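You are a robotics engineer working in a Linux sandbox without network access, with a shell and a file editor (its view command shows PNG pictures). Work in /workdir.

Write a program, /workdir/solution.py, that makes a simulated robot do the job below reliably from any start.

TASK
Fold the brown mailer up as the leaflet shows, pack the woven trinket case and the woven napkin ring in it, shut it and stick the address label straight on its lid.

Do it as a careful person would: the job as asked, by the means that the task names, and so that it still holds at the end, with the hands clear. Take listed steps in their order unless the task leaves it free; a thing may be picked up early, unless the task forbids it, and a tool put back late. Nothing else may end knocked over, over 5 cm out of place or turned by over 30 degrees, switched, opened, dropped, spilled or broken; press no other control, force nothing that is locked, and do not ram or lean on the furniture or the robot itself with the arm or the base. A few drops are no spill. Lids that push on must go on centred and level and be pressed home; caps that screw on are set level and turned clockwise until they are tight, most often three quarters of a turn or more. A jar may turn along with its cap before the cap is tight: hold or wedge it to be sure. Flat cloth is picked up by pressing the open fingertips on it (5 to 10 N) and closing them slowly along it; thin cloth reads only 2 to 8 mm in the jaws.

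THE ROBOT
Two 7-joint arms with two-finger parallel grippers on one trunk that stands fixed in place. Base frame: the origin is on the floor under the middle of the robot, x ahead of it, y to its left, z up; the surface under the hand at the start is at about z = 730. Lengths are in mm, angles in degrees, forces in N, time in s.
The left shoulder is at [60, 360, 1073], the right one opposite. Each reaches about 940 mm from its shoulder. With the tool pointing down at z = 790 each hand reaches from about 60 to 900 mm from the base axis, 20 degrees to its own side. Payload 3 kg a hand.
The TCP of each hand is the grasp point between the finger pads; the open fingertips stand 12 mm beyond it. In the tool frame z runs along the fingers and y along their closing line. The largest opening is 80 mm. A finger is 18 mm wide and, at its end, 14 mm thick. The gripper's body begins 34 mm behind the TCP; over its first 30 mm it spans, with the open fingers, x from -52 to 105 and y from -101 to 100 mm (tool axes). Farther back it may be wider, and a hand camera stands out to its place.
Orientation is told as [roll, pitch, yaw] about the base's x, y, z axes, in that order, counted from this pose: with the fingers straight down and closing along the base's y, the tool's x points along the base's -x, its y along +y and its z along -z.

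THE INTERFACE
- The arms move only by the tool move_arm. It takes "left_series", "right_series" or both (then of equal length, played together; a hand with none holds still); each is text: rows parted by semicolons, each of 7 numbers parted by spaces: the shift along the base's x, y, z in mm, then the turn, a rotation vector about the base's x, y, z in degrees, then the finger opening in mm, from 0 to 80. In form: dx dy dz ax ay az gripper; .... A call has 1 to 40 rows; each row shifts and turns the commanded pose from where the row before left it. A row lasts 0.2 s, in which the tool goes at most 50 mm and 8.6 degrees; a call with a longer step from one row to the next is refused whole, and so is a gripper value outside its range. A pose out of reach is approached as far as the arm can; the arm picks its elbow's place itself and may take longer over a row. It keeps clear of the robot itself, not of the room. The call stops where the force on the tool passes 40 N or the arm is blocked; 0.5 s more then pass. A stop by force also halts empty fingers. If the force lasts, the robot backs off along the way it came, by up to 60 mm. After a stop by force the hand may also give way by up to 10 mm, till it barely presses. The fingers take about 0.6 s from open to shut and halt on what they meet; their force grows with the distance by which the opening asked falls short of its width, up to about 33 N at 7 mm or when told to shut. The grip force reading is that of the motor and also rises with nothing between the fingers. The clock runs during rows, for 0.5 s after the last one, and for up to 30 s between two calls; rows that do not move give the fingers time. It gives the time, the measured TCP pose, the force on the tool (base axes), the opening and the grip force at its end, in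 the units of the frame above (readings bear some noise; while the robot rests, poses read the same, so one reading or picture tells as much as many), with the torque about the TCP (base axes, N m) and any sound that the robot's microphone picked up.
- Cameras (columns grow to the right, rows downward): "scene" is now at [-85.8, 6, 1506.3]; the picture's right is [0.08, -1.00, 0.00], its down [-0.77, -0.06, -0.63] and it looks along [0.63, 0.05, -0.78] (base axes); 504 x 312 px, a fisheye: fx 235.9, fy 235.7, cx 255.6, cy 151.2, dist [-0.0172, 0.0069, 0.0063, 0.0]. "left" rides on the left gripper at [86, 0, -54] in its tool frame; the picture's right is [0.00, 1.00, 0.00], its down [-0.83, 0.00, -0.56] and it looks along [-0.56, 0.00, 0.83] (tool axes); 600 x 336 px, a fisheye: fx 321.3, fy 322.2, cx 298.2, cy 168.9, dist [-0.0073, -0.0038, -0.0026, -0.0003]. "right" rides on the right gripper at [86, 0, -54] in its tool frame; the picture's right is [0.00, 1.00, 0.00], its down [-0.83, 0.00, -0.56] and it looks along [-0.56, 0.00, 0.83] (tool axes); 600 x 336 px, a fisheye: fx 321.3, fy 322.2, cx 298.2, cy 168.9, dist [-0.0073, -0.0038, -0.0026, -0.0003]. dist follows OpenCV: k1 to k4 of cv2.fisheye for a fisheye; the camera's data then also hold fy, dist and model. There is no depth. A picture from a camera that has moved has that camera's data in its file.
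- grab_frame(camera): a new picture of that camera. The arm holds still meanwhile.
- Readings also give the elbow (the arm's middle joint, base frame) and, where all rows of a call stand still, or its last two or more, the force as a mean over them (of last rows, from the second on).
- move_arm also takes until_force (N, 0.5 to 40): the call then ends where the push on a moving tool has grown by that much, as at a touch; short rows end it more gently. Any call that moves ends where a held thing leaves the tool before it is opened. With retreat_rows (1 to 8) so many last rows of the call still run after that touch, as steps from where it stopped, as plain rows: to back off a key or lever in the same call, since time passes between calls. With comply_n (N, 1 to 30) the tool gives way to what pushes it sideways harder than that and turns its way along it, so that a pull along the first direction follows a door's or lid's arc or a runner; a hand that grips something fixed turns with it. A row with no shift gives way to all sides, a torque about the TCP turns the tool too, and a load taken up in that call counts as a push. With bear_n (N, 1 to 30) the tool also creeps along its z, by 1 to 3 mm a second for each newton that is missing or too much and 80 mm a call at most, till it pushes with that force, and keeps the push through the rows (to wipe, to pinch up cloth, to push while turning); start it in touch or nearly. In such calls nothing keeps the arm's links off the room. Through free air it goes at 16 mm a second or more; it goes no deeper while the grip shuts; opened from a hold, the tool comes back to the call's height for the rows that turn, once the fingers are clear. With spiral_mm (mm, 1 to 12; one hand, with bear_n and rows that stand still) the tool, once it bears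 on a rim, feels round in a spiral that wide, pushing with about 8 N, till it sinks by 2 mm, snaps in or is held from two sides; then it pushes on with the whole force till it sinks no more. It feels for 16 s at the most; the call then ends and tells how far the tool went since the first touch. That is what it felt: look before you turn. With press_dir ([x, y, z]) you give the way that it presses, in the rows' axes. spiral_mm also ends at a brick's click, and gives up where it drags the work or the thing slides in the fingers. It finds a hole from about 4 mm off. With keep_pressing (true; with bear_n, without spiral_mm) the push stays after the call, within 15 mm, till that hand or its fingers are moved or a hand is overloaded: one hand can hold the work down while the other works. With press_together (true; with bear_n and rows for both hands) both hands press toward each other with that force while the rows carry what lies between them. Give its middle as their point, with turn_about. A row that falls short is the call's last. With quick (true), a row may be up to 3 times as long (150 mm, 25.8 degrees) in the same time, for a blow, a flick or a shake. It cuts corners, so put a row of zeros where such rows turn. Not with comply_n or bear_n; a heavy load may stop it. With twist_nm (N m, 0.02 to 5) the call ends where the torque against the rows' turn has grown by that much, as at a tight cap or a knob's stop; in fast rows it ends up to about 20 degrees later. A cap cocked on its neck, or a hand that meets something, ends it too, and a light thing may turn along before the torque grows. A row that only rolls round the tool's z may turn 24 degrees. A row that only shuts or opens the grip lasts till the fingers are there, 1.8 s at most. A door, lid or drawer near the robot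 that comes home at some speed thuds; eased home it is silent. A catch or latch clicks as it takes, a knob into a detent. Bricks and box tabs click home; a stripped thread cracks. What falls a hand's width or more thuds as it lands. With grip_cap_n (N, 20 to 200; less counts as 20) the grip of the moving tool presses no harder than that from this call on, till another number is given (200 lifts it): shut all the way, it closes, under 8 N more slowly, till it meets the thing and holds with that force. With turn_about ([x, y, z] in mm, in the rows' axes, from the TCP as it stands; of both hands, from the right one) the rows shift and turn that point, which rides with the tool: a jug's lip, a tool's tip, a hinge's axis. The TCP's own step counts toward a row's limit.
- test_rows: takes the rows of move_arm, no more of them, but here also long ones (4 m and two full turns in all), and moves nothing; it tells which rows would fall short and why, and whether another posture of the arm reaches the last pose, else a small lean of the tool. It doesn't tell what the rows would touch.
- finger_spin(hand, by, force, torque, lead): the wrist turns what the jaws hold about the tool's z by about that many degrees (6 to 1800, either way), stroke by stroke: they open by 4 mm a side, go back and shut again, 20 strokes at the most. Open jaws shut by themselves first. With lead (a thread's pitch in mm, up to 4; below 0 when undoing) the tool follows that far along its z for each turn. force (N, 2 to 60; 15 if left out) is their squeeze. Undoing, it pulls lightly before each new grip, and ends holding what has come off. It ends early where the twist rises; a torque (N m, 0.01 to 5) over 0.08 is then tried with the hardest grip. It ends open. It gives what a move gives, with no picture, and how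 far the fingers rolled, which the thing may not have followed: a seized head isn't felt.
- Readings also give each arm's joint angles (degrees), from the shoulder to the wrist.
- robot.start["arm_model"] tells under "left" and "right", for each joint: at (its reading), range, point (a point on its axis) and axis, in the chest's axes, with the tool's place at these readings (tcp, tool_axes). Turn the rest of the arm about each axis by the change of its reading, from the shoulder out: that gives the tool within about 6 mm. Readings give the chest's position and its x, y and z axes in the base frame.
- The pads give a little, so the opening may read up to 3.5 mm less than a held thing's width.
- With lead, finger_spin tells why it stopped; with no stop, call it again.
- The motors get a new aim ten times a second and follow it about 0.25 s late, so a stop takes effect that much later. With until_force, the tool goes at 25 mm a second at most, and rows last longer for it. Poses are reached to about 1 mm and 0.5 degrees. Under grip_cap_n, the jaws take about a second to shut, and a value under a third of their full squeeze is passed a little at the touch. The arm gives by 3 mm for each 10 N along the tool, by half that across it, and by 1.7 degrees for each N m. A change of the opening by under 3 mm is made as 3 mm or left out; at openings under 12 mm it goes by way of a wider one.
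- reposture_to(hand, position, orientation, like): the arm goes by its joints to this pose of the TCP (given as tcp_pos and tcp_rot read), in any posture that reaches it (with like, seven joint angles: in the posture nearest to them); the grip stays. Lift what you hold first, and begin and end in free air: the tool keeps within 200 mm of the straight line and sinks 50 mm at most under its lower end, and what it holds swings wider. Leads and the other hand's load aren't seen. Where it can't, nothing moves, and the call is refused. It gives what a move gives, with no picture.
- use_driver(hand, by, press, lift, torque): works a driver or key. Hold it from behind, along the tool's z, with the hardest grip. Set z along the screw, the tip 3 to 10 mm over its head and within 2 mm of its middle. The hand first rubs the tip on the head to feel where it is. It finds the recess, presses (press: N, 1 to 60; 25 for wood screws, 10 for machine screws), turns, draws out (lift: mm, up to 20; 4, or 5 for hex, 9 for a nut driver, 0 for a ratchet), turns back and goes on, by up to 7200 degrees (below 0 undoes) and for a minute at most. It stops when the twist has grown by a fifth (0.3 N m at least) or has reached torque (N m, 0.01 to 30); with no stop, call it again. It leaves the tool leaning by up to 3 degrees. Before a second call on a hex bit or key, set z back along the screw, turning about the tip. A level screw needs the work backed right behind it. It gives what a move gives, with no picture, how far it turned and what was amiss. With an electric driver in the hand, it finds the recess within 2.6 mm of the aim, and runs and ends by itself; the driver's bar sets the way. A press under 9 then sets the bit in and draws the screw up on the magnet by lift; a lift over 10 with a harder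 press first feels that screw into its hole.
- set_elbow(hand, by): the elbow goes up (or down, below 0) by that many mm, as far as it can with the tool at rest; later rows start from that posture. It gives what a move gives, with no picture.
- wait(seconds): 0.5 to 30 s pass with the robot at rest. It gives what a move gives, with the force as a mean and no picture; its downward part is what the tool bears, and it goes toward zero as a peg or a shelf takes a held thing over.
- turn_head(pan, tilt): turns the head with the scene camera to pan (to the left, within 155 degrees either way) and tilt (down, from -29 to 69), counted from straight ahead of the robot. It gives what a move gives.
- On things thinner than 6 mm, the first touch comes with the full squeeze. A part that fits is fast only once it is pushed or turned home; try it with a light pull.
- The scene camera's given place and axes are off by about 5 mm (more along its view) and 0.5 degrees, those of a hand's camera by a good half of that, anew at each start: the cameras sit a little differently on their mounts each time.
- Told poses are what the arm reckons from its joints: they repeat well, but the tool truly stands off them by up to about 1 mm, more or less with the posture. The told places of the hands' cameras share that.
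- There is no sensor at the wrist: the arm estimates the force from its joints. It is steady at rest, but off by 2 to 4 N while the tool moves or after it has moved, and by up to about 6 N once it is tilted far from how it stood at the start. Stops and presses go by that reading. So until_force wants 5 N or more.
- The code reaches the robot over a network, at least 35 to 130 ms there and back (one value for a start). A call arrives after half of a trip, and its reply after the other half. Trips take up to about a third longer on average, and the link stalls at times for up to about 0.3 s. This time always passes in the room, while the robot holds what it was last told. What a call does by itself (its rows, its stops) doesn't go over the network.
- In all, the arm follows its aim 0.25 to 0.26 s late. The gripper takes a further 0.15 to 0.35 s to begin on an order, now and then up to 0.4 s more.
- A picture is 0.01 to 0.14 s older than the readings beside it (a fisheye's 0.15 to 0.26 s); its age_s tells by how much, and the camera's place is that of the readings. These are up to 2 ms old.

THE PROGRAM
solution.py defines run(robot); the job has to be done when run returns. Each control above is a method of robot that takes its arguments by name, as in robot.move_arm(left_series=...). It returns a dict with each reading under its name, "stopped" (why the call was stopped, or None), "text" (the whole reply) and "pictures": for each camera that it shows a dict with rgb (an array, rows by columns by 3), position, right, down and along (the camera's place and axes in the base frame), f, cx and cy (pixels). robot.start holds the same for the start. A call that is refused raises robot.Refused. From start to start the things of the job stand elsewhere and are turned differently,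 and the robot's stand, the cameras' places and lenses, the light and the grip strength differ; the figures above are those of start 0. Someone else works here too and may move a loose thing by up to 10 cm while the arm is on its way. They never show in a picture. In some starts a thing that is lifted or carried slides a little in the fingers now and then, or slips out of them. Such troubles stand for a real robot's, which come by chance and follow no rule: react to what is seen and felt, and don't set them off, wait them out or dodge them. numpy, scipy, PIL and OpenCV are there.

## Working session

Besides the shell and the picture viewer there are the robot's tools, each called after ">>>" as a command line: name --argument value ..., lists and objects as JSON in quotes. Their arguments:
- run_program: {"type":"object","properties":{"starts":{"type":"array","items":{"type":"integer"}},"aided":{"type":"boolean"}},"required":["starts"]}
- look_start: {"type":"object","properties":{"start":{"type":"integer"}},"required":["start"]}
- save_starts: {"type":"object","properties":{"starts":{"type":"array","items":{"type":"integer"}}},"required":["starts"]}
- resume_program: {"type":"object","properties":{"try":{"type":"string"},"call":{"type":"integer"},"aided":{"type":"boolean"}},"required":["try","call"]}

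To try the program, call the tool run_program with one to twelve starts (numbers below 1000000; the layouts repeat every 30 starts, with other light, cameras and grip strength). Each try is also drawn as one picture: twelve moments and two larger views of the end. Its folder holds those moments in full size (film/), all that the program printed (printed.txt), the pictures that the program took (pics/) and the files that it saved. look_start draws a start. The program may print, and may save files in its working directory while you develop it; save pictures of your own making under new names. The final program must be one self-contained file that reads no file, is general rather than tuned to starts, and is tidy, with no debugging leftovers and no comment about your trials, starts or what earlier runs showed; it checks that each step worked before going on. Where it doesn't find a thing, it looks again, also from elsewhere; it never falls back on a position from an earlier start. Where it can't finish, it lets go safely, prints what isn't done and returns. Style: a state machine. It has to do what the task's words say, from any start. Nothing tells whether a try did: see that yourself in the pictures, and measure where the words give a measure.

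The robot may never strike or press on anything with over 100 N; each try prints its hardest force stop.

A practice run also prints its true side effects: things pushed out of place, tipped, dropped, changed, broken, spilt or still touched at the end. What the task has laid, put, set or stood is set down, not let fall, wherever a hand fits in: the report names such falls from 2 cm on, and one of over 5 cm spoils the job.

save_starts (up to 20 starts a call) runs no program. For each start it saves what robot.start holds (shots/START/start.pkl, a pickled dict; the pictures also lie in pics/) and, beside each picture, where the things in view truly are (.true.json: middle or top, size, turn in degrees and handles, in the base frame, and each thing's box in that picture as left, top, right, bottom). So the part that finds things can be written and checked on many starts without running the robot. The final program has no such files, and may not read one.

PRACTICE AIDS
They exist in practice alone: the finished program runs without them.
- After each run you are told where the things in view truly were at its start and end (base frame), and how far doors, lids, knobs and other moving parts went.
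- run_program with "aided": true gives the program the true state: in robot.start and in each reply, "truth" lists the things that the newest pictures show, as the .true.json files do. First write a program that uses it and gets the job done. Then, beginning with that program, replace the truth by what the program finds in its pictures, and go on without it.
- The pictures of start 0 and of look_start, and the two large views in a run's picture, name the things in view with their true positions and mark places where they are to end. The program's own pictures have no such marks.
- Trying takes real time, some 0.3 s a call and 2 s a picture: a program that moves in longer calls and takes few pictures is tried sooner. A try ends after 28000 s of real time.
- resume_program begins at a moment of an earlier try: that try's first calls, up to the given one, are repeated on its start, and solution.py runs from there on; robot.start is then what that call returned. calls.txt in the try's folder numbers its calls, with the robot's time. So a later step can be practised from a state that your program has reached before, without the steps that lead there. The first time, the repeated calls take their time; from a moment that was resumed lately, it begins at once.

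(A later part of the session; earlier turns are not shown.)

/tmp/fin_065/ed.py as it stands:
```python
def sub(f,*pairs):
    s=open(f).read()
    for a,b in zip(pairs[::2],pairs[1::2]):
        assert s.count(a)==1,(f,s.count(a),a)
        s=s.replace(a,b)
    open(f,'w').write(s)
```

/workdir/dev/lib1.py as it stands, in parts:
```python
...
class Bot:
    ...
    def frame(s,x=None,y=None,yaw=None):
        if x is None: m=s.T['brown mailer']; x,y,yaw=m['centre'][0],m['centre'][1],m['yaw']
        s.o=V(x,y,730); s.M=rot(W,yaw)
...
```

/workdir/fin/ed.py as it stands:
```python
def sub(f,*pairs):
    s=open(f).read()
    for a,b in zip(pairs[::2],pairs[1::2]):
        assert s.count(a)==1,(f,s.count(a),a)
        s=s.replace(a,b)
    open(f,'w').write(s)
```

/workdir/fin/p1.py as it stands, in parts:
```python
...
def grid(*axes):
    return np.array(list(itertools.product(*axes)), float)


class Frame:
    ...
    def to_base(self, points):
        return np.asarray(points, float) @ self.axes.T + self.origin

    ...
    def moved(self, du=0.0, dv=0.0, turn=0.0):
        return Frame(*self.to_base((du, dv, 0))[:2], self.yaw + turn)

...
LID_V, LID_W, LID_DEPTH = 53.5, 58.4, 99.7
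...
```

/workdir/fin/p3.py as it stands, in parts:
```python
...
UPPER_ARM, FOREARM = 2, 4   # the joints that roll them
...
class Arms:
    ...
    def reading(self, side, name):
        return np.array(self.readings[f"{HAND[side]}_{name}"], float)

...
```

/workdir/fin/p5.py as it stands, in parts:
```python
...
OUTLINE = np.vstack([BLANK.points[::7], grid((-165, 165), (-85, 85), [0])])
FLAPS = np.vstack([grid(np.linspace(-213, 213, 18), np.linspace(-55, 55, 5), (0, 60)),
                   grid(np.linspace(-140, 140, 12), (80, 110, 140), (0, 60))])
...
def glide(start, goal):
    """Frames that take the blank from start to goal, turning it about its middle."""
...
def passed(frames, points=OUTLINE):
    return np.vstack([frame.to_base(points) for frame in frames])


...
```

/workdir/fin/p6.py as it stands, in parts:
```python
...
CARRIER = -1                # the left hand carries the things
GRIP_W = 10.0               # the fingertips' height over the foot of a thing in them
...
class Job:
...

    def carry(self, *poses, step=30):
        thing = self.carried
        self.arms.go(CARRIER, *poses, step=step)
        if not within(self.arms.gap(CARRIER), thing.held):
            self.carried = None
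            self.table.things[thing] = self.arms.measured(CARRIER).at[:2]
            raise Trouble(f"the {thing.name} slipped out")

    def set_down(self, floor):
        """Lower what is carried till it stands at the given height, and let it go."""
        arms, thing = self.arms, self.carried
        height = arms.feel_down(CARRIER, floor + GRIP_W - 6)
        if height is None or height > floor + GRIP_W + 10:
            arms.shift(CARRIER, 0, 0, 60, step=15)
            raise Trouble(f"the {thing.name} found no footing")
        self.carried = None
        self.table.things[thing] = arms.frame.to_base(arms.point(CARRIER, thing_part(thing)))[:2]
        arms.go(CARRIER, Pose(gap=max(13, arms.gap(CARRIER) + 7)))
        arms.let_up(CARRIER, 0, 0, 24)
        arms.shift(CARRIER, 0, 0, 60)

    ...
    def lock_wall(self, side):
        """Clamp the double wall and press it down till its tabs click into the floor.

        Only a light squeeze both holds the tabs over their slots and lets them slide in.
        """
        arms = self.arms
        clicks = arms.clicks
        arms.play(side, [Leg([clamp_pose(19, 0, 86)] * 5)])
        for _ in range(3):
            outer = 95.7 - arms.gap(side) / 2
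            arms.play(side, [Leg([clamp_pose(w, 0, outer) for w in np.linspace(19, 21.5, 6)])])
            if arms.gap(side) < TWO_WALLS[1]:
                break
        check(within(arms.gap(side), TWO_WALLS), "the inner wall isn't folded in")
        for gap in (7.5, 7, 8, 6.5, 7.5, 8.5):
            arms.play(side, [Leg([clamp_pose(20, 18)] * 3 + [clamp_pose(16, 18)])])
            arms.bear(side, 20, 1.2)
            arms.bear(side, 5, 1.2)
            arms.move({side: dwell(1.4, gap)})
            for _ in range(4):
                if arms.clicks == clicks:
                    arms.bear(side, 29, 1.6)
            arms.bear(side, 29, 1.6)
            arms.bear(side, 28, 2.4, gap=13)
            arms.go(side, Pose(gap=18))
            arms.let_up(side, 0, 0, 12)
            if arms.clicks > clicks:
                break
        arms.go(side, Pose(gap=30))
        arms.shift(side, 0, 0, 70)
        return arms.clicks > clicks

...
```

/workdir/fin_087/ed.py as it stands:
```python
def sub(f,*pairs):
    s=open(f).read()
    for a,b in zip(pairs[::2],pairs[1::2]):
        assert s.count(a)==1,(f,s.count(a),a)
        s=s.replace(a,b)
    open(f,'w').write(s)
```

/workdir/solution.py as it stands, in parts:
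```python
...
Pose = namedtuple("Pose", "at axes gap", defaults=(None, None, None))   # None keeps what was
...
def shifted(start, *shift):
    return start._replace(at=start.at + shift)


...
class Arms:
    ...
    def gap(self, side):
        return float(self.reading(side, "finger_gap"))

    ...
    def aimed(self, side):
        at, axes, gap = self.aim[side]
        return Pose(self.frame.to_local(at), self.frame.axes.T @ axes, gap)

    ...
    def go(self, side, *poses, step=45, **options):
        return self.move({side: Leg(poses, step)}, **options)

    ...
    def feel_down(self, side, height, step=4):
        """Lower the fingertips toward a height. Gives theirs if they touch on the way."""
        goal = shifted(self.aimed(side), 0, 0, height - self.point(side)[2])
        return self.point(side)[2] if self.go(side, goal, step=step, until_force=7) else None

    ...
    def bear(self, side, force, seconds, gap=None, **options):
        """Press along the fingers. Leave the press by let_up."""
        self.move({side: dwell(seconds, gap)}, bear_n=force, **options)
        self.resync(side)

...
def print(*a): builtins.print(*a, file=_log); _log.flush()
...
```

```bash
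cd /workdir; for r in 089_start40:left_wall 089_start40:right_wall 088_start57:left_wall 088_start56:left_wall 088_start34:left_wall; do d=${r%:*}; s=${r#*:}; echo "# $r"; awk -v s="== $s" '/^==/{f=index($0,s)==1} f' runs/$d/log.txt | grep -E "lock_wall|bear|let_up" | sed -E 's/ J\[.*//; s/^[0-9]+ t[0-9]+ //' | cut -c1-120 | tail -n +3 | head -n -2; done; awk '/== pack/{f=1} /== fold_lid/{f=0} f' runs/089_start57/log.txt | sed -E 's/ J\[.*//' | cut -c1-190 | sed -n 20,62p
```

```text
# 089_start40:left_wall
lock_wall l[-89,-9,17] g17.9 F[1,1,3] | Linner=115 Ltop=55 
bear l[-89,-8,16] g17.9 F[1,-3,18] | Linner=104 Ltop=66 
bear l[-89,-8,16] g17.9 F[2,1,5] |  
lock_wall l[-92,-9,16] g9.0 F[-3,0,4] | Linner=116 
bear l[-91,-9,16] g9.0 F[-7,-8,31] |  
bear l[-92,-8,16] g9.1 F[-5,-8,30] |  
bear l[-92,-8,16] g9.1 F[-5,-6,28] | Linner=113 
bear l[-92,-8,15] g9.1 F[-5,-6,29] |  
bear l[-91,-8,15] g9.1 F[-5,-6,30] | Ltop=69 
bear l[-90,-7,15] g13.2 F[-2,-6,28] | Linner=107 
lock_wall l[-90,-8,16] g18.5 F[1,0,-1] | Linner=104 
let_up l[-90,-9,16] g18.5 F[1,1,-1] |  
lock_wall l[-90,-10,16] g18.5 F[2,0,1] | Linner=107 Ltop=64 
bear l[-89,-9,15] g18.5 F[1,-4,21] | Linner=94 Ltop=76 
bear l[-90,-9,15] g18.5 F[3,1,5] |  
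lock_wall l[-92,-9,16] g9.2 F[-5,1,8] | Linner=111 Ltop=69 
bear l[-92,-9,15] g9.2 F[-6,-6,29] | Linner=105 Ltop=75 
bear l[-92,-8,14] g9.4 F[-7,-6,29] | Linner=100 Ltop=80 !! heard: click 
bear l[-92,-8,13] g9.4 F[-4,-5,28] | Linner=90 Ltop=91 
bear l[-91,-8,13] g13.4 F[-3,-3,30] | back=88 
lock_wall l[-91,-8,13] g18.3 F[0,1,0] |  
let_up l[-90,-10,13] g18.3 F[1,2,0] |  
# 089_start40:right_wall
lock_wall r[90,-12,16] g18.1 F[-1,1,0] | Rinner=102 Rtop=77 
bear r[88,-11,13] g18.1 F[2,-6,21] | Rinner=89 Rtop=90 !! heard: click 
bear r[89,-11,14] g18.1 F[-1,0,6] |  
lock_wall r[91,-11,14] g9.2 F[2,0,7] |  
bear r[91,-11,13] g9.2 F[9,-7,29] |  
bear r[90,-10,13] g13.3 F[8,-7,30] |  
lock_wall r[90,-10,15] g18.3 F[-1,0,3] |  
let_up r[90,-11,15] g18.3 F[0,2,5] |  
# 088_start57:left_wall
lock_wall l[-90,-11,17] g17.9 F[2,0,5] | Linner=114 Ltop=56 
bear l[-90,-11,16] g17.9 F[2,-3,18] | Linner=104 Ltop=66 
bear l[-89,-12,16] g17.9 F[2,-1,6] |  
lock_wall l[-92,-12,16] g9.1 F[-3,-2,5] | Linner=116 
bear l[-92,-11,16] g9.1 F[-6,-7,30] |  
bear l[-91,-11,16] g9.1 F[-6,-6,28] | Linner=113 
bear l[-91,-11,16] g9.2 F[-6,-5,27] |  
bear l[-91,-11,16] g9.2 F[-6,-7,29] | Linner=110 Ltop=70 
bear l[-91,-10,15] g9.2 F[-4,-7,29] |  
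bear l[-89,-10,14] g13.2 F[-3,-7,27] | back=83 Linner=92 Ltop=87 !! heard: click 
lock_wall l[-90,-11,14] g18.1 F[0,-1,1] |  
let_up l[-90,-12,15] g18.1 F[1,-1,1] |  
# 088_start56:left_wall
lock_wall l[-90,-10,17] g18.1 F[2,0,4] | Linner=114 Ltop=58 
bear l[-90,-9,16] g18.1 F[0,-2,18] | Linner=104 Ltop=68 
bear l[-90,-10,16] g18.1 F[4,0,4] |  
lock_wall l[-92,-9,16] g9.1 F[-1,0,5] | Linner=112 
bear l[-92,-9,16] g9.1 F[-6,-6,27] |  
bear l[-91,-9,16] g9.1 F[-6,-6,28] |  
bear l[-91,-9,16] g9.1 F[-4,-6,29] |  
bear l[-91,-9,16] g9.2 F[-4,-5,29] | Linner=109 Ltop=71 
bear l[-91,-8,15] g9.2 F[-4,-5,28] |  
bear l[-90,-8,14] g13.2 F[0,-3,26] | back=83 Linner=92 Ltop=87 !! heard: click 
lock_wall l[-90,-8,14] g18.3 F[0,0,4] | back=88 
let_up l[-91,-10,14] g18.3 F[0,0,1] |  
# 088_start34:left_wall
lock_wall l[-89,-11,17] g19.1 F[3,-1,3] | Ltop=51 
bear l[-88,-11,17] g18.9 F[1,-6,20] | back=79 Linner=115 Ltop=56 
bear l[-89,-11,17] g19.1 F[5,-1,4] |  
lock_wall l[-90,-11,16] g9.0 F[4,0,3] | Linner=120 
bear l[-89,-10,16] g9.0 F[-1,-8,29] | Ltop=61 
bear l[-89,-10,16] g9.2 F[-1,-7,31] | Linner=117 
bear l[-89,-10,16] g9.2 F[-1,-6,29] | Ltop=63 
bear l[-89,-10,16] g9.2 F[-1,-6,28] |  
bear l[-89,-10,15] g9.2 F[-1,-6,28] | Linner=114 
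bear l[-88,-9,15] g13.1 F[-1,-6,28] | Linner=108 Ltop=70 
lock_wall l[-88,-10,16] g18.4 F[2,0,1] | Ltop=65 
let_up l[-89,-11,16] g18.4 F[3,1,0] |  
lock_wall l[-90,-10,16] g18.4 F[3,0,0] | Linner=114 Ltop=61 
bear l[-89,-10,15] g18.4 F[0,-8,20] | Linner=103 Ltop=71 
bear l[-89,-10,15] g18.4 F[1,-3,5] |  
lock_wall l[-89,-10,15] g9.2 F[4,-2,4] | Linner=111 
bear l[-89,-10,15] g9.2 F[-1,-9,27] | back=82 
bear l[-89,-9,15] g9.2 F[-1,-7,29] |  
bear l[-89,-9,15] g9.2 F[-1,-8,30] |  
bear l[-89,-9,15] g9.2 F[-1,-7,29] |  
bear l[-89,-9,15] g9.2 F[-1,-7,29] |  
bear l[-87,-9,13] g13.1 F[2,-9,28] | Linner=91 Ltop=88 !! heard: click 
lock_wall l[-88,-9,13] g18.2 F[2,1,-1] |  
let_up l[-90,-10,13] g18.2 F[2,0,1] |  
282 t473 locate l[0,-21,228] g79.8 F[0,0,2] |  
283 t474 untwist l[0,-20,228] g79.8 F[0,0,2] |  
   fit 285 TRAY ['left'] q0.98 [502.6  85.5 -88.8] moved [-0.2  0.5  0.4] err [2.5 1.6 0.2]
   thing 285 trinket case None err None
   thing 285 napkin ring None err None
286 t479 pick l[-1,0,101] g71.7 F[0,-1,2] |  
   thing 288 trinket case [646.6 328. ] err [ 2.6 -3. ]
289 t481 pick l[0,0,33] g71.7 F[-1,-1,1] |  
290 t483 feel_down l[0,0,9] g71.7 F[0,-1,0] |  
291 t484 pick l[0,0,9] g54.7 F[0,-1,0] | case[644,328,741,-32,0] 
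292 t486 carry l[0,0,40] g54.7 F[0,-1,1] | case[643,328,772,-32,0] 
293 t490 carry l[-26,-26,79] g54.7 F[-1,0,0] | case[474,111,811,-31,0] 
   fit 295 TRAY ['left'] q0.77 [502.3  85.4 -88.9] moved [ 0.1 -0.3 -0.1] err [2.6 1.3 0.1]
296 t492 carry l[-26,-8,45] g54.7 F[1,-1,1] | case[491,111,776,-31,0] 
297 t495 feel_down l[-26,-8,25] g0.0 F[1,2,2] | case[490,111,744,-37,0] !! touch 
298 t496 set_down l[-26,-8,81] g0.0 F[0,1,-1] |  
pack: the trinket case found no footing
299 t500 feel_down l[-26,-9,25] g0.0 F[1,0,1] |  !! touch 
300 test every row is in reach
301 t503 rise l[-26,-8,228] g0.0 F[0,1,-1] |  
302 t504 withdraw r[525,7,278] g79.9 F[-1,0,1] |  
303 test every row is in reach
304 t505 rise r[525,7,278] g79.9 F[-1,0,1] |  
== pack call 304 t505 cpu17 [  1   0  29 135   0  45  31] [ -18  -10    8  138    2   52 -101]
305 t506 locate l[0,-21,227] g79.5 F[-1,1,0] |  
306 t507 untwist l[0,-20,228] g79.5 F[-1,0,1] |  
   fit 308 TRAY ['left'] q0.99 [502.3  85.4 -88.7] moved [-0.1 -0.1  0.1] err [2.6 1.2 0.3]
   thing 308 trinket case [492.1 109.2] err [ 2.1 -1.8]
   thing 308 napkin ring None err None
309 t512 pick l[21,0,99] g21.8 F[0,-1,1] |  
   thing 311 napkin ring [392.9 379. ] err [ 1.9 -1. ]
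312 t514 pick l[21,1,32] g21.8 F[0,1,0] |  
313 t516 feel_down l[22,0,10] g21.8 F[0,0,2] |  
314 t517 pick l[22,0,10] g5.3 F[0,0,2] | ring[393,380,741,123,0] 
315 t518 carry l[21,0,40] g5.3 F[1,2,0] | ring[393,380,770,123,0] 
316 t522 carry l[55,-25,79] g5.3 F[0,0,1] | ring[478,52,810,124,0] 
   fit 318 TRAY ['left'] q0.89 [501.9  85.6 -88.7] moved [-0.2 -0.4  0. ] err [2.4 0.9 0.3]
319 t525 carry l[55,-7,45] g5.3 F[0,0,0] | ring[495,53,775,124,0] 
320 t527 feel_down l[55,-7,14] g5.3 F[0,-1,1] | ring[495,53,744,124,0] !! touch 
321 t529 set_down l[55,-8,14] g13.3 F[1,0,0] | mailer[500,83,731,-87,0] ring[494,50,743,126,0] case[489,108,744,-36,0] 
322 t530 let_up l[55,-8,37] g13.3 F[1,-1,0] |  
323 t531 set_down l[55,-8,97] g13.3 F[1,0,0] |  
== pack call 323 t531 cpu17 [ 22  22  14 128 -11  30  46] [ -18  -10    8  138    2   52 -101]
```

```bash
cd /workdir; grep -B9 -A14 "jaws missed" runs/089_start59/log.txt | sed -E 's/ J\[.*//' | cut -c1-170;  grep -B8 -A3 "jaws missed" runs/088_start61/log.txt | sed -E 's/ J\[.*//' | cut -c1-170; grep -B3 -A3 "slipped out" runs/088_start60/log.txt | sed -E 's/ J\[.*//' | cut -c1-200
```

```text
   fit 264 TRAY ['left'] q0.99 [507.6 164.2 -90.3] moved [ 0.4 -0.5  0. ] err [-0.2 -0.4 -0.3]
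   thing 264 trinket case [501.  189.4] err [2.  0.4]
   thing 264 napkin ring None err None
265 t465 pick l[21,-1,101] g22.1 F[-1,-2,1] |  
266 t466 untwist l[22,0,100] g22.1 F[-1,0,1] |  
   thing 268 napkin ring [401.9 441.1] err [1.9 1.1]
269 t469 pick l[22,1,32] g22.1 F[-1,-1,1] | ring[349,447,741,-24,0] 
270 t470 feel_down l[22,0,11] g22.1 F[-1,0,2] |  
271 t472 pick l[22,0,11] g0.0 F[-1,0,2] |  
pack: the jaws missed the napkin ring
272 test every row is in reach
273 t474 rise l[22,0,229] g0.0 F[-1,0,0] |  
274 t475 withdraw r[881,118,278] g79.9 F[1,-1,2] |  
275 test every row is in reach
276 t476 rise r[881,118,278] g79.9 F[1,-1,1] |  
== pack call 276 t476 cpu11 [-10 -27   1 162   0  45 -10] [ -18  -10    8  138    2   52 -101]
277 t478 locate l[0,-20,228] g79.9 F[-1,0,0] |  
   fit 279 TRAY ['left'] q1.00 [507.2 163.7 -90.3] moved [ 0.5 -0.3  0. ] err [ 0.3 -0.8 -0.3]
   thing 279 trinket case [500.8 188.7] err [ 1.8 -0.3]
   thing 279 napkin ring None err None
280 t482 pick l[21,0,100] g22.1 F[-1,0,1] |  
   thing 282 napkin ring [350.6 449.3] err [1.6 2.3]
283 t486 pick l[22,0,100] g22.1 F[0,0,1] |  
284 t489 untwist l[22,0,100] g22.1 F[0,0,0] |  
   fit 15 LABEL ['left'] q0.00 [ 530.7 -382.8  -60.9] moved [0. 0. 0.] err [ 4.1 -2.5  2.1]
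   fit 15 LABEL ['right'] q1.00 [ 533.1 -378.4  -62.5] moved [-2.7  4.2 -1.6] err [1.3 1.7 0.5]
== make_room call 15 t23 cpu3 [  3 -16  22 151   9  44  18] [ 20 -11  11 146   3  44  29]
16 t26 pick l[0,-1,101] g72.0 F[1,-1,-1] |  
   thing 18 trinket case [456.8 263.9] err [2.8 1.9]
19 t28 pick l[0,-1,32] g72.0 F[1,-2,-1] | case[422,307,741,-154,0] 
20 t30 feel_down l[0,-1,10] g72.0 F[1,0,-1] | case[413,319,741,-154,0] 
21 t32 pick l[0,-1,10] g0.0 F[0,0,-1] |  
make_room: the jaws missed the trinket case
22 test every row is in reach
23 t35 rise l[0,-1,227] g0.0 F[1,-1,-2] |  
24 t36 withdraw r[396,-21,234] g79.9 F[1,-1,0] |  
261 t450 pick l[0,0,10] g53.3 F[1,-1,0] |  
262 t451 carry l[0,0,40] g29.4 F[0,0,-1] | case[530,358,741,-163,0] !! stopped in row 2 (left hand): the held thing left the tool; the commanded pose is now the measured one 
263 t452 carry l[0,0,40] g0.0 F[0,-1,-1] |  
pack: the trinket case slipped out
264 test every row is in reach
265 t454 rise l[0,-1,228] g0.0 F[1,0,-1] |  
266 t455 withdraw r[798,-11,278] g80.1 F[1,-2,0] |  
--
279 t473 pick l[0,0,10] g53.3 F[2,-1,0] |  
280 t475 carry l[0,0,40] g25.0 F[1,-1,-1] | case[535,368,741,-157,0] !! stopped in row 3 (left hand): the held thing left the tool; the commanded pose is now the measured one 
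281 t475 carry l[0,0,41] g0.0 F[1,-1,-1] |  
pack: the trinket case slipped out
282 test every row is in reach
283 t478 rise l[0,0,227] g0.0 F[1,0,-2] |  
284 t479 withdraw r[796,-13,278] g80.1 F[2,-2,-1] |  
```

```bash
cd /workdir/fin; cat > /tmp/e1.py <<'E'
from ed import sub
sub('p6.py',
'''    def carry(self, *poses, step=30):
        thing = self.carried
        self.arms.go(CARRIER, *poses, step=step)
        if not within''','''    def carry(self, *poses, step=30):
        self.arms.go(CARRIER, *poses, step=step)
        self.check_carried()

    def check_carried(self):
        thing = self.carried
        if not within''',
'''        height = arms.feel_down(CARRIER, floor + GRIP_W - 6)
''','''        height = arms.feel_down(CARRIER, floor + GRIP_W - 6)
        self.check_carried()
''',
'''        arms.go(CARRIER, Pose(gap=max(13, arms.gap(CARRIER) + 7)))
''','''        inward = shifted(arms.aimed(CARRIER), 3 * np.sign(thing.grip), 0, 0)
        arms.go(CARRIER, inward._replace(gap=max(13, arms.gap(CARRIER) + 7)))
''',
'''                    arms.bear(side, 29, 1.6)
            arms.bear(side, 29, 1.6)
''','''                    arms.bear(side, 29, 1.6)
            seated = arms.clicks > clicks
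            arms.bear(side, 29, 1.6)
''',
'''            if arms.clicks > clicks:
                break
        arms.go(side, Pose(gap=30))
''','''            if seated:
                break
        arms.go(side, Pose(gap=30))
''',
'''        Only a light squeeze both holds the tabs over their slots and lets them slide in.
''','''        Only a light squeeze both holds the tabs over their slots and lets them slide in;
        one more push with that squeeze after the click seats them.
''')
E
PYTHONPATH=. python3 /tmp/e1.py; ./mk final; cd ..; wc -l solution.py; awk 'length>100{print FILENAME": "FNR": "length}' solution.py; grep -n "print(" solution.py; cat > /tmp/unused.py <<'E'
import ast,re,collections
s=open('/workdir/solution.py').read(); t=ast.parse(s)
names=[]
for n in ast.walk(t):
    if isinstance(n,(ast.FunctionDef,ast.ClassDef)): names.append(n.name)
for n in t.body:
    if isinstance(n,ast.Assign):
        for g in n.targets:
            names+= [x.id for x in ast.walk(g) if isinstance(x,ast.Name)]
    if isinstance(n,(ast.Import,ast.ImportFrom)): names+=[a.asname or a.name for a in n.names]
for n in names:
    if len(re.findall(r'\b'+n+r'\b',s))<2: print('unused',n)
E
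python3 /tmp/unused.py; sed -n 1,165p solution.py
```

```text
2010 solution.py
solution.py: 791: 102
solution.py: 1261: 101
solution.py: 1489: 101
solution.py: 1934: 101
1429:                print(f"{state}: {trouble}")
1439:        print("Not done: " + ", ".join(undone) if undone else "The mailer is packed and labelled.")
2004:            print("stick_label: the label isn't seen on its spot")
unused WALL
unused LID_DEPTH
"""Fold the mailer, pack the trinket case and the napkin ring, shut it and label it.

Places are mostly told in the mailer's own frame: the origin lies on the table under the
middle of its floor, u runs to its right, v toward its lid and w upward. Units are mm,
degrees and N. A side is +1 for the mailer's right and -1 for its left.
"""
import contextlib
import itertools
import math
import re
from collections import Counter, namedtuple

import cv2
import numpy as np
from scipy import ndimage, optimize
from scipy.spatial.transform import Rotation

LEFT, RIGHT = "left", "right"
HAND = {-1: LEFT, 1: RIGHT}
TABLE = 730.0
SQUARE = -90.0          # yaw of a frame whose v points straight away from the robot
U, V, W = np.eye(3)


class Trouble(Exception):
    """A step did not work out."""


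# ---------------------------------------------------------------- geometry

def vec(*values):
    return np.array(values, float)


def sin(degrees):
    return math.sin(math.radians(degrees))


def cos(degrees):
    return math.cos(math.radians(degrees))


def wrap(degrees):
    return (degrees + 180) % 360 - 180


def rot(axis, degrees):
    axis = np.asarray(axis, float)
    return Rotation.from_rotvec(axis / np.linalg.norm(axis) * degrees, degrees=True).as_matrix()


def grid(*axes):
    return np.array(list(itertools.product(*axes)), float)


class Frame:
    """A place and a turn on the table top."""

    def __init__(self, x, y, yaw):
        self.x, self.y, self.yaw = float(x), float(y), wrap(float(yaw))
        self.origin = vec(x, y, TABLE)
        self.axes = np.array([[cos(yaw), -sin(yaw), 0], [sin(yaw), cos(yaw), 0], [0, 0, 1]])

    def to_base(self, points):
        return np.asarray(points, float) @ self.axes.T + self.origin

    def to_local(self, points):
        return (np.asarray(points, float) - self.origin) @ self.axes

    def moved(self, du=0.0, dv=0.0, turn=0.0):
        return Frame(*self.to_base((du, dv, 0))[:2], self.yaw + turn)

    def offset(self, other):
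        """The other frame's shift (u, v) and turn as seen from this one."""
        return vec(*self.to_local(other.origin)[:2], wrap(other.yaw - self.yaw))

    def near(self, other, distance, turn):
        offset = self.offset(other)
        return np.hypot(*offset[:2]) <= distance and abs(offset[2]) <= turn


ROOM = Frame(0, 0, SQUARE)


# ---------------------------------------------------------------- shapes

def rectangle(u0, u1, v0, v1):
    return [(u0, v0), (u1, v0), (u1, v1), (u0, v1)]


def along_outline(corners, spacing):
    """Points along a closed outline, and the outline's direction at each."""
    corners = np.asarray(corners, float)
    points, directions = [], []
    for a, b in zip(corners, np.roll(corners, -1, 0)):
        length = np.linalg.norm(b - a)
        count = max(1, round(length / spacing))
        points += [a + (b - a) * (i + 0.5) / count for i in range(count)]
        directions += [(b - a) / length] * count
    return np.array(points), np.array(directions)


class Shape:
    """Flat faces that make up a thing; only the edges of the firm ones are measured."""

    def __init__(self, firm, loose=()):
        self.faces = []
        for face in [*firm, *loose]:
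            face = np.asarray(face, float)
            steps = np.linspace(0, 1, 4, endpoint=False)[None, :, None]
            rim = face[:, None] + (np.roll(face, -1, 0) - face)[:, None] * steps
            self.faces.append(rim.reshape(-1, 3))
        outlines = [along_outline(face, 5) for face in firm]
        self.points, self.directions = (np.vstack(part) for part in zip(*outlines))


def card(outline, place=lambda points: points):
    """The two faces of a panel of card, from its outline in the flat blank."""
    return [place(np.array([(u, v, w) for u, v in outline], float)) for w in (0, CARD)]


def hinged(point, axis, degrees):
    return lambda points: (points - point) @ rot(axis, degrees).T + point


def block(u, v, w0, w1):
    bottom, top = ([(*corner, w) for corner in rectangle(-u, u, -v, v)] for w in (w0, w1))
    return [bottom, top] + [[bottom[i - 1], bottom[i], top[i], top[i - 1]] for i in range(4)]


def both_sides(outline):
    return [[(side * u, v) for u, v in outline] for side in (1, -1)]


CARD = 2.8
WALL = 57.0
FRONT_HINGE, BACK_HINGE = vec(0, -51.5, 1.4), vec(0, 51.5, 1.4)
FRONT_EDGE = -108.5
SIDE_HINGE = 93.3
LID_V, LID_W, LID_DEPTH = 53.5, 58.4, 99.7
NOOK = vec(137.5, 53, 0)    # the inner corner between an ear and a side flap
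EAR = [(90, 54), (137.5, 54), (137.5, 90.4), (111.5, 105.2), (90, 106.4)]
FLAP = [(93.3, -53), (150.3, -53), (150.3, -49), (212.7, -46), (212.7, 46), (150.3, 49),
        (150.3, 53), (93.3, 53)]
WING = [(82, 109), (101, 118.5), (111, 127), (121, 139.5), (129.6, 154), (129.6, 184.5),
        (82, 201.7)]
TUCK = [(-77, 208.2), (77, 208.2), (77, 238), (72, 253), (57, 258), (-57, 258), (-72, 253),
        (-77, 238)]
FLOOR = [rectangle(-93.3, 93.3, -51.5, 51.5)]
LID = [rectangle(-82, 82, 108.5, 208.2), TUCK, *both_sides(WING)]
BACK = [rectangle(-90, 90, 51.5, 108.5), *both_sides(EAR)]
FRONT = [[(u, -v) for u, v in outline] for outline in BACK]


def cards(outlines, place=lambda points: points):
    return [face for outline in outlines for face in card(outline, place)]


BLANK = Shape(cards(FLOOR + both_sides(FLAP) + FRONT + BACK + LID))
UPRIGHT_LID = cards(LID, hinged(BACK_HINGE, U, 90))
RAISED = {side: Shape(cards([flap]), block(90, 53, 0, 59) + UPRIGHT_LID)
          for side, flap in zip((1, -1), both_sides(FLAP))}
TRAY = Shape(block(94.7, 52.9, 0, 59), UPRIGHT_LID)
PARCEL = Shape(block(94.7, 52.9, 0, 59))
```

```bash
cd /workdir/fin; sed -n '1,6p;68,148p;228,278p' p2.py; for n in 791 1261 1489 1934; do sed -n "${n}p" ../solution.py; done
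```

```text
# ---------------------------------------------------------------- seeing

GOOD_FIT, GOOD_LABEL = 0.55, 0.7    # the share of a shape's edges that must be seen


def contrast(a, b):
    return (a - b) / (a + b + 0.02)


def colour_mask(rgb, colour):
    r, g, b = np.moveaxis(cv2.GaussianBlur(rgb, (0, 0), 0.8), -1, 0)
    red = contrast(r, g) > 0.25
    if colour == "red":
        return red & (r > 0.2)
    if colour == "brown":
        return (contrast(r, b) > 0.11) & (r > 0.2) & (contrast(r, g) > 0.03) & ~red
    return (g < 0.68) & (contrast(2 * g, r + b) > 0.02) & (contrast(r, g) < 0.02)


def brownness(rgb):
    return rgb[..., 0] - rgb[..., 2]


def brightness(rgb):
    return rgb.mean(-1) / 2


def blobs(mask, closing=0):
    """The filled patches of a mask, the largest first."""
    mask = mask.astype(np.uint8)
    if closing:
        disc = cv2.getStructuringElement(cv2.MORPH_ELLIPSE, (2 * closing + 1,) * 2)
        mask = cv2.morphologyEx(mask, cv2.MORPH_CLOSE, disc)
    outlines = cv2.findContours(mask, cv2.RETR_EXTERNAL, cv2.CHAIN_APPROX_NONE)[0]
    for outline in sorted(outlines, key=cv2.contourArea, reverse=True)[:12]:
        yield cv2.drawContours(np.zeros_like(mask), [outline], -1, 1, -1) > 0


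def search(shot, shape, guesses):
    """The rough frame of a brown shape: the best that any of the guesses slides into."""
    brown = colour_mask(shot.rgb, "brown")
    distance = np.minimum(ndimage.distance_transform_edt(~brown), shot.focal[0] / 8)
    points = np.vstack(shape.faces)
    points = points[::max(1, len(points) // 150)]

    def cost(frames):
        pixels = shot.project([frame.to_base(points) for frame in frames])
        seen = shot.in_view(pixels)
        return ((sample(distance, pixels) * seen).sum(1) + 2 * (~seen).sum(1)) / len(points)

    def slide(frame, steps):
        for step in steps:
            for _ in range(8):
                moves = grid(*[(0, -step, step)] * 2, (0, -step / 3, step / 3))
                frames = [frame.moved(*move) for move in moves]
                best = int(np.argmin(cost(frames)))
                frame = frames[best]
                if best == 0:
                    break
        return frame

    frames = [slide(guess, (30, 12)) for guess in guesses]
    frames = [slide(frames[i], (6, 3)) for i in np.argsort(cost(frames))[:3]]
    return frames[int(np.argmin(cost(frames)))]


def read_edges(shot, shape, frame, reach, channel):
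    """Where a shape's silhouette truly runs in a picture, within reach (pixels) of the guess."""
    base = frame.to_base(shape.points)
    pixels = shot.project(base)
    tangents = shot.project(base + shape.directions @ frame.axes.T) - pixels
    normals = tangents[:, ::-1] * (1, -1) / (np.linalg.norm(tangents, axis=1)[:, None] + 1e-9)
    cover = shot.silhouette(shape, frame, zoom=4)
    ahead, behind = (sample(cover, 4 * (pixels + d * normals)) > 0 for d in (0.7, -0.7))
    normals[ahead] *= -1
    keep = (ahead != behind) & shot.in_view(pixels, reach + 3)
    keep &= sample(cover, 4 * (pixels + 4 * normals)) == 0
    pixels, normals = pixels[keep], normals[keep]
    offsets = np.arange(-reach - 3, reach + 3.1, 0.25)
    profiles = sample(channel(shot.rgb), pixels[:, None] + normals[:, None] * offsets[:, None])
    drops = -ndimage.gaussian_filter1d(profiles, 4, order=1, mode="nearest")[:, 12:-12] * 4
    found = offsets[12:-12][drops.argmax(1)]
    sharp = (drops.max(1) > 0.025) & (abs(found) < reach)
    return shape.points[keep], normals, pixels + normals * found[:, None], sharp



def find_label(shot, xs, ys):
    """The label's frame (v from its free end into the feeder): white with dark on three sides."""
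    view, points = shot.top_view(xs, ys, LABEL_W)
    light = np.clip((view[..., 1] - 0.55) / 0.3, 0, 1).astype(np.float32)
    reach = np.arange(-120, 121, xs[1] - xs[0])
    offsets = grid(reach, reach, [0])
    best, found = 0.72, None
    for yaw in range(0, 360, 6):
        u, v, _ = (offsets @ Frame(0, 0, yaw).axes).T
        label = (abs(u) < 30) & (abs(v) < 40)
        rim = (abs(u) < 56) & (v > -14) & (v < 66) & ~label
        top = (abs(u) < 56) & (v >= 66) & (v < 98)
        kernel = label / label.sum() - 0.7 * rim / rim.sum() - 0.3 * top / top.sum()
        scores = cv2.filter2D(light, -1, kernel.reshape(len(reach), -1).astype(np.float32))
        at = np.unravel_index(scores.argmax(), scores.shape)
        if scores[at] > best:
            best, found = scores[at], Frame(*points[at][:2], yaw)
    return found


def fit_label(shot, xs, ys):
    rough = find_label(shot, xs, ys)
    if rough is None:
        return None
    frame, quality = fit([shot], LABEL, rough, channel=brightness)
    return frame if quality >= GOOD_LABEL else None


def brown_share(shot, points, shape, frame):
    """How many of the points look brown, of those that the shape does not account for."""
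    pixels = shot.project(frame.to_base(points))
    cover = ndimage.binary_dilation(shot.silhouette(shape, frame), iterations=3)
    pixels = pixels[sample(cover.astype(np.uint8), pixels, outside=1) == 0]
    if len(pixels) == 0:
        return 0.0
    return float((sample(colour_mask(shot.rgb, "brown").astype(np.uint8), pixels) > 0.5).mean())


def find_leaflet(shot, edge, mailer):
    """(x of its foot, y of its middle), from the brown drawings on it; None if unseen."""
    view, points = shot.top_view(np.arange(edge + 330, edge + 560, 4.0),
                                 np.arange(-500, 500, 4.0), 0)
    on_mailer = ndimage.binary_dilation(shot.silhouette(BLANK, mailer), iterations=5)
    on_mailer = sample(on_mailer.astype(np.uint8), shot.project(points)) > 0
    drawn = colour_mask(view, "brown") & ~on_mailer
    drawn = points[ndimage.binary_opening(drawn, iterations=2)]
    if len(drawn) < 100:
        return None
    return np.percentile(drawn[:, 0], 2) - 35, np.percentile(drawn[:, 1], (2, 98)).mean()

            seed, here = self.reading(arm, "joint angles") + (0, 0, 0, 0, -10, 0, 10), self.aimed(arm)
            points = np.vstack([frame.to_base(OUTLINE), passed([frame, *glide(frame, work)], FLAPS)])
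            guesses = [self.mailer.moved(*move) for move in grid((-80, 0, 80), (-60, 60), (-20, 20))]
            ways.append((min(room, 12) + roll - abs(swing) / 10 - seed[2] / 15, swing, legs, angles))
```

```bash
cd /workdir/fin; cat > /tmp/e1.py <<'E'
from ed import sub
sub('p1.py','WALL = 57.0\n','','LID_V, LID_W, LID_DEPTH = 53.5, 58.4, 99.7','LID_V, LID_W = 53.5, 58.4')
sub('p3.py','''            seed, here = self.reading(arm, "joint angles") + (0, 0, 0, 0, -10, 0, 10), self.aimed(arm)
''','''            seed = self.reading(arm, "joint angles") + (0, 0, 0, 0, -10, 0, 10)
            here = self.aimed(arm)
''')
sub('p5.py','''            points = np.vstack([frame.to_base(OUTLINE), passed([frame, *glide(frame, work)], FLAPS)])
''','''            points = np.vstack([passed([frame]), passed([frame, *glide(frame, work)], FLAPS)])
''')
sub('p6.py','''            guesses = [self.mailer.moved(*move) for move in grid((-80, 0, 80), (-60, 60), (-20, 20))]
''','''            moves = grid((-80, 0, 80), (-60, 60), (-20, 20))
            guesses = [self.mailer.moved(*move) for move in moves]
''','''            ways.append((min(room, 12) + roll - abs(swing) / 10 - seed[2] / 15, swing, legs, angles))
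''','''            merit = min(room, 12) + roll - abs(swing) / 10 - seed[UPPER_ARM] / 15
            ways.append((merit, swing, legs, angles))
''')
E
PYTHONPATH=. python3 /tmp/e1.py; ./mk final; cd ..; awk 'length>100{print FILENAME": "FNR": "length}' solution.py; python3 /tmp/unused.py; python3 -c "import solution"; grep -n "DEV\|open(" solution.py; rm -rf fin_090; cp -r fin fin_090; ls runs | sed 's/.*start//' | sort -nu | tr '\n' ' '; ls shots | sort -n | tr '\n' ' '
```

```text
0 1 2 4 5 6 7 9 10 13 17 18 21 22 23 24 26 29 31 32 33 34 35 36 37 38 39 40 41 42 43 44 45 46 48 49 50 51 52 54 55 56 57 58 59 60 61 62 63 69 0 1 2 3 4 5 6 7 8 9 10 11 12 13 14 15 16 17 18 19 20 21 22 23 24 25 26 27 28 29 
```

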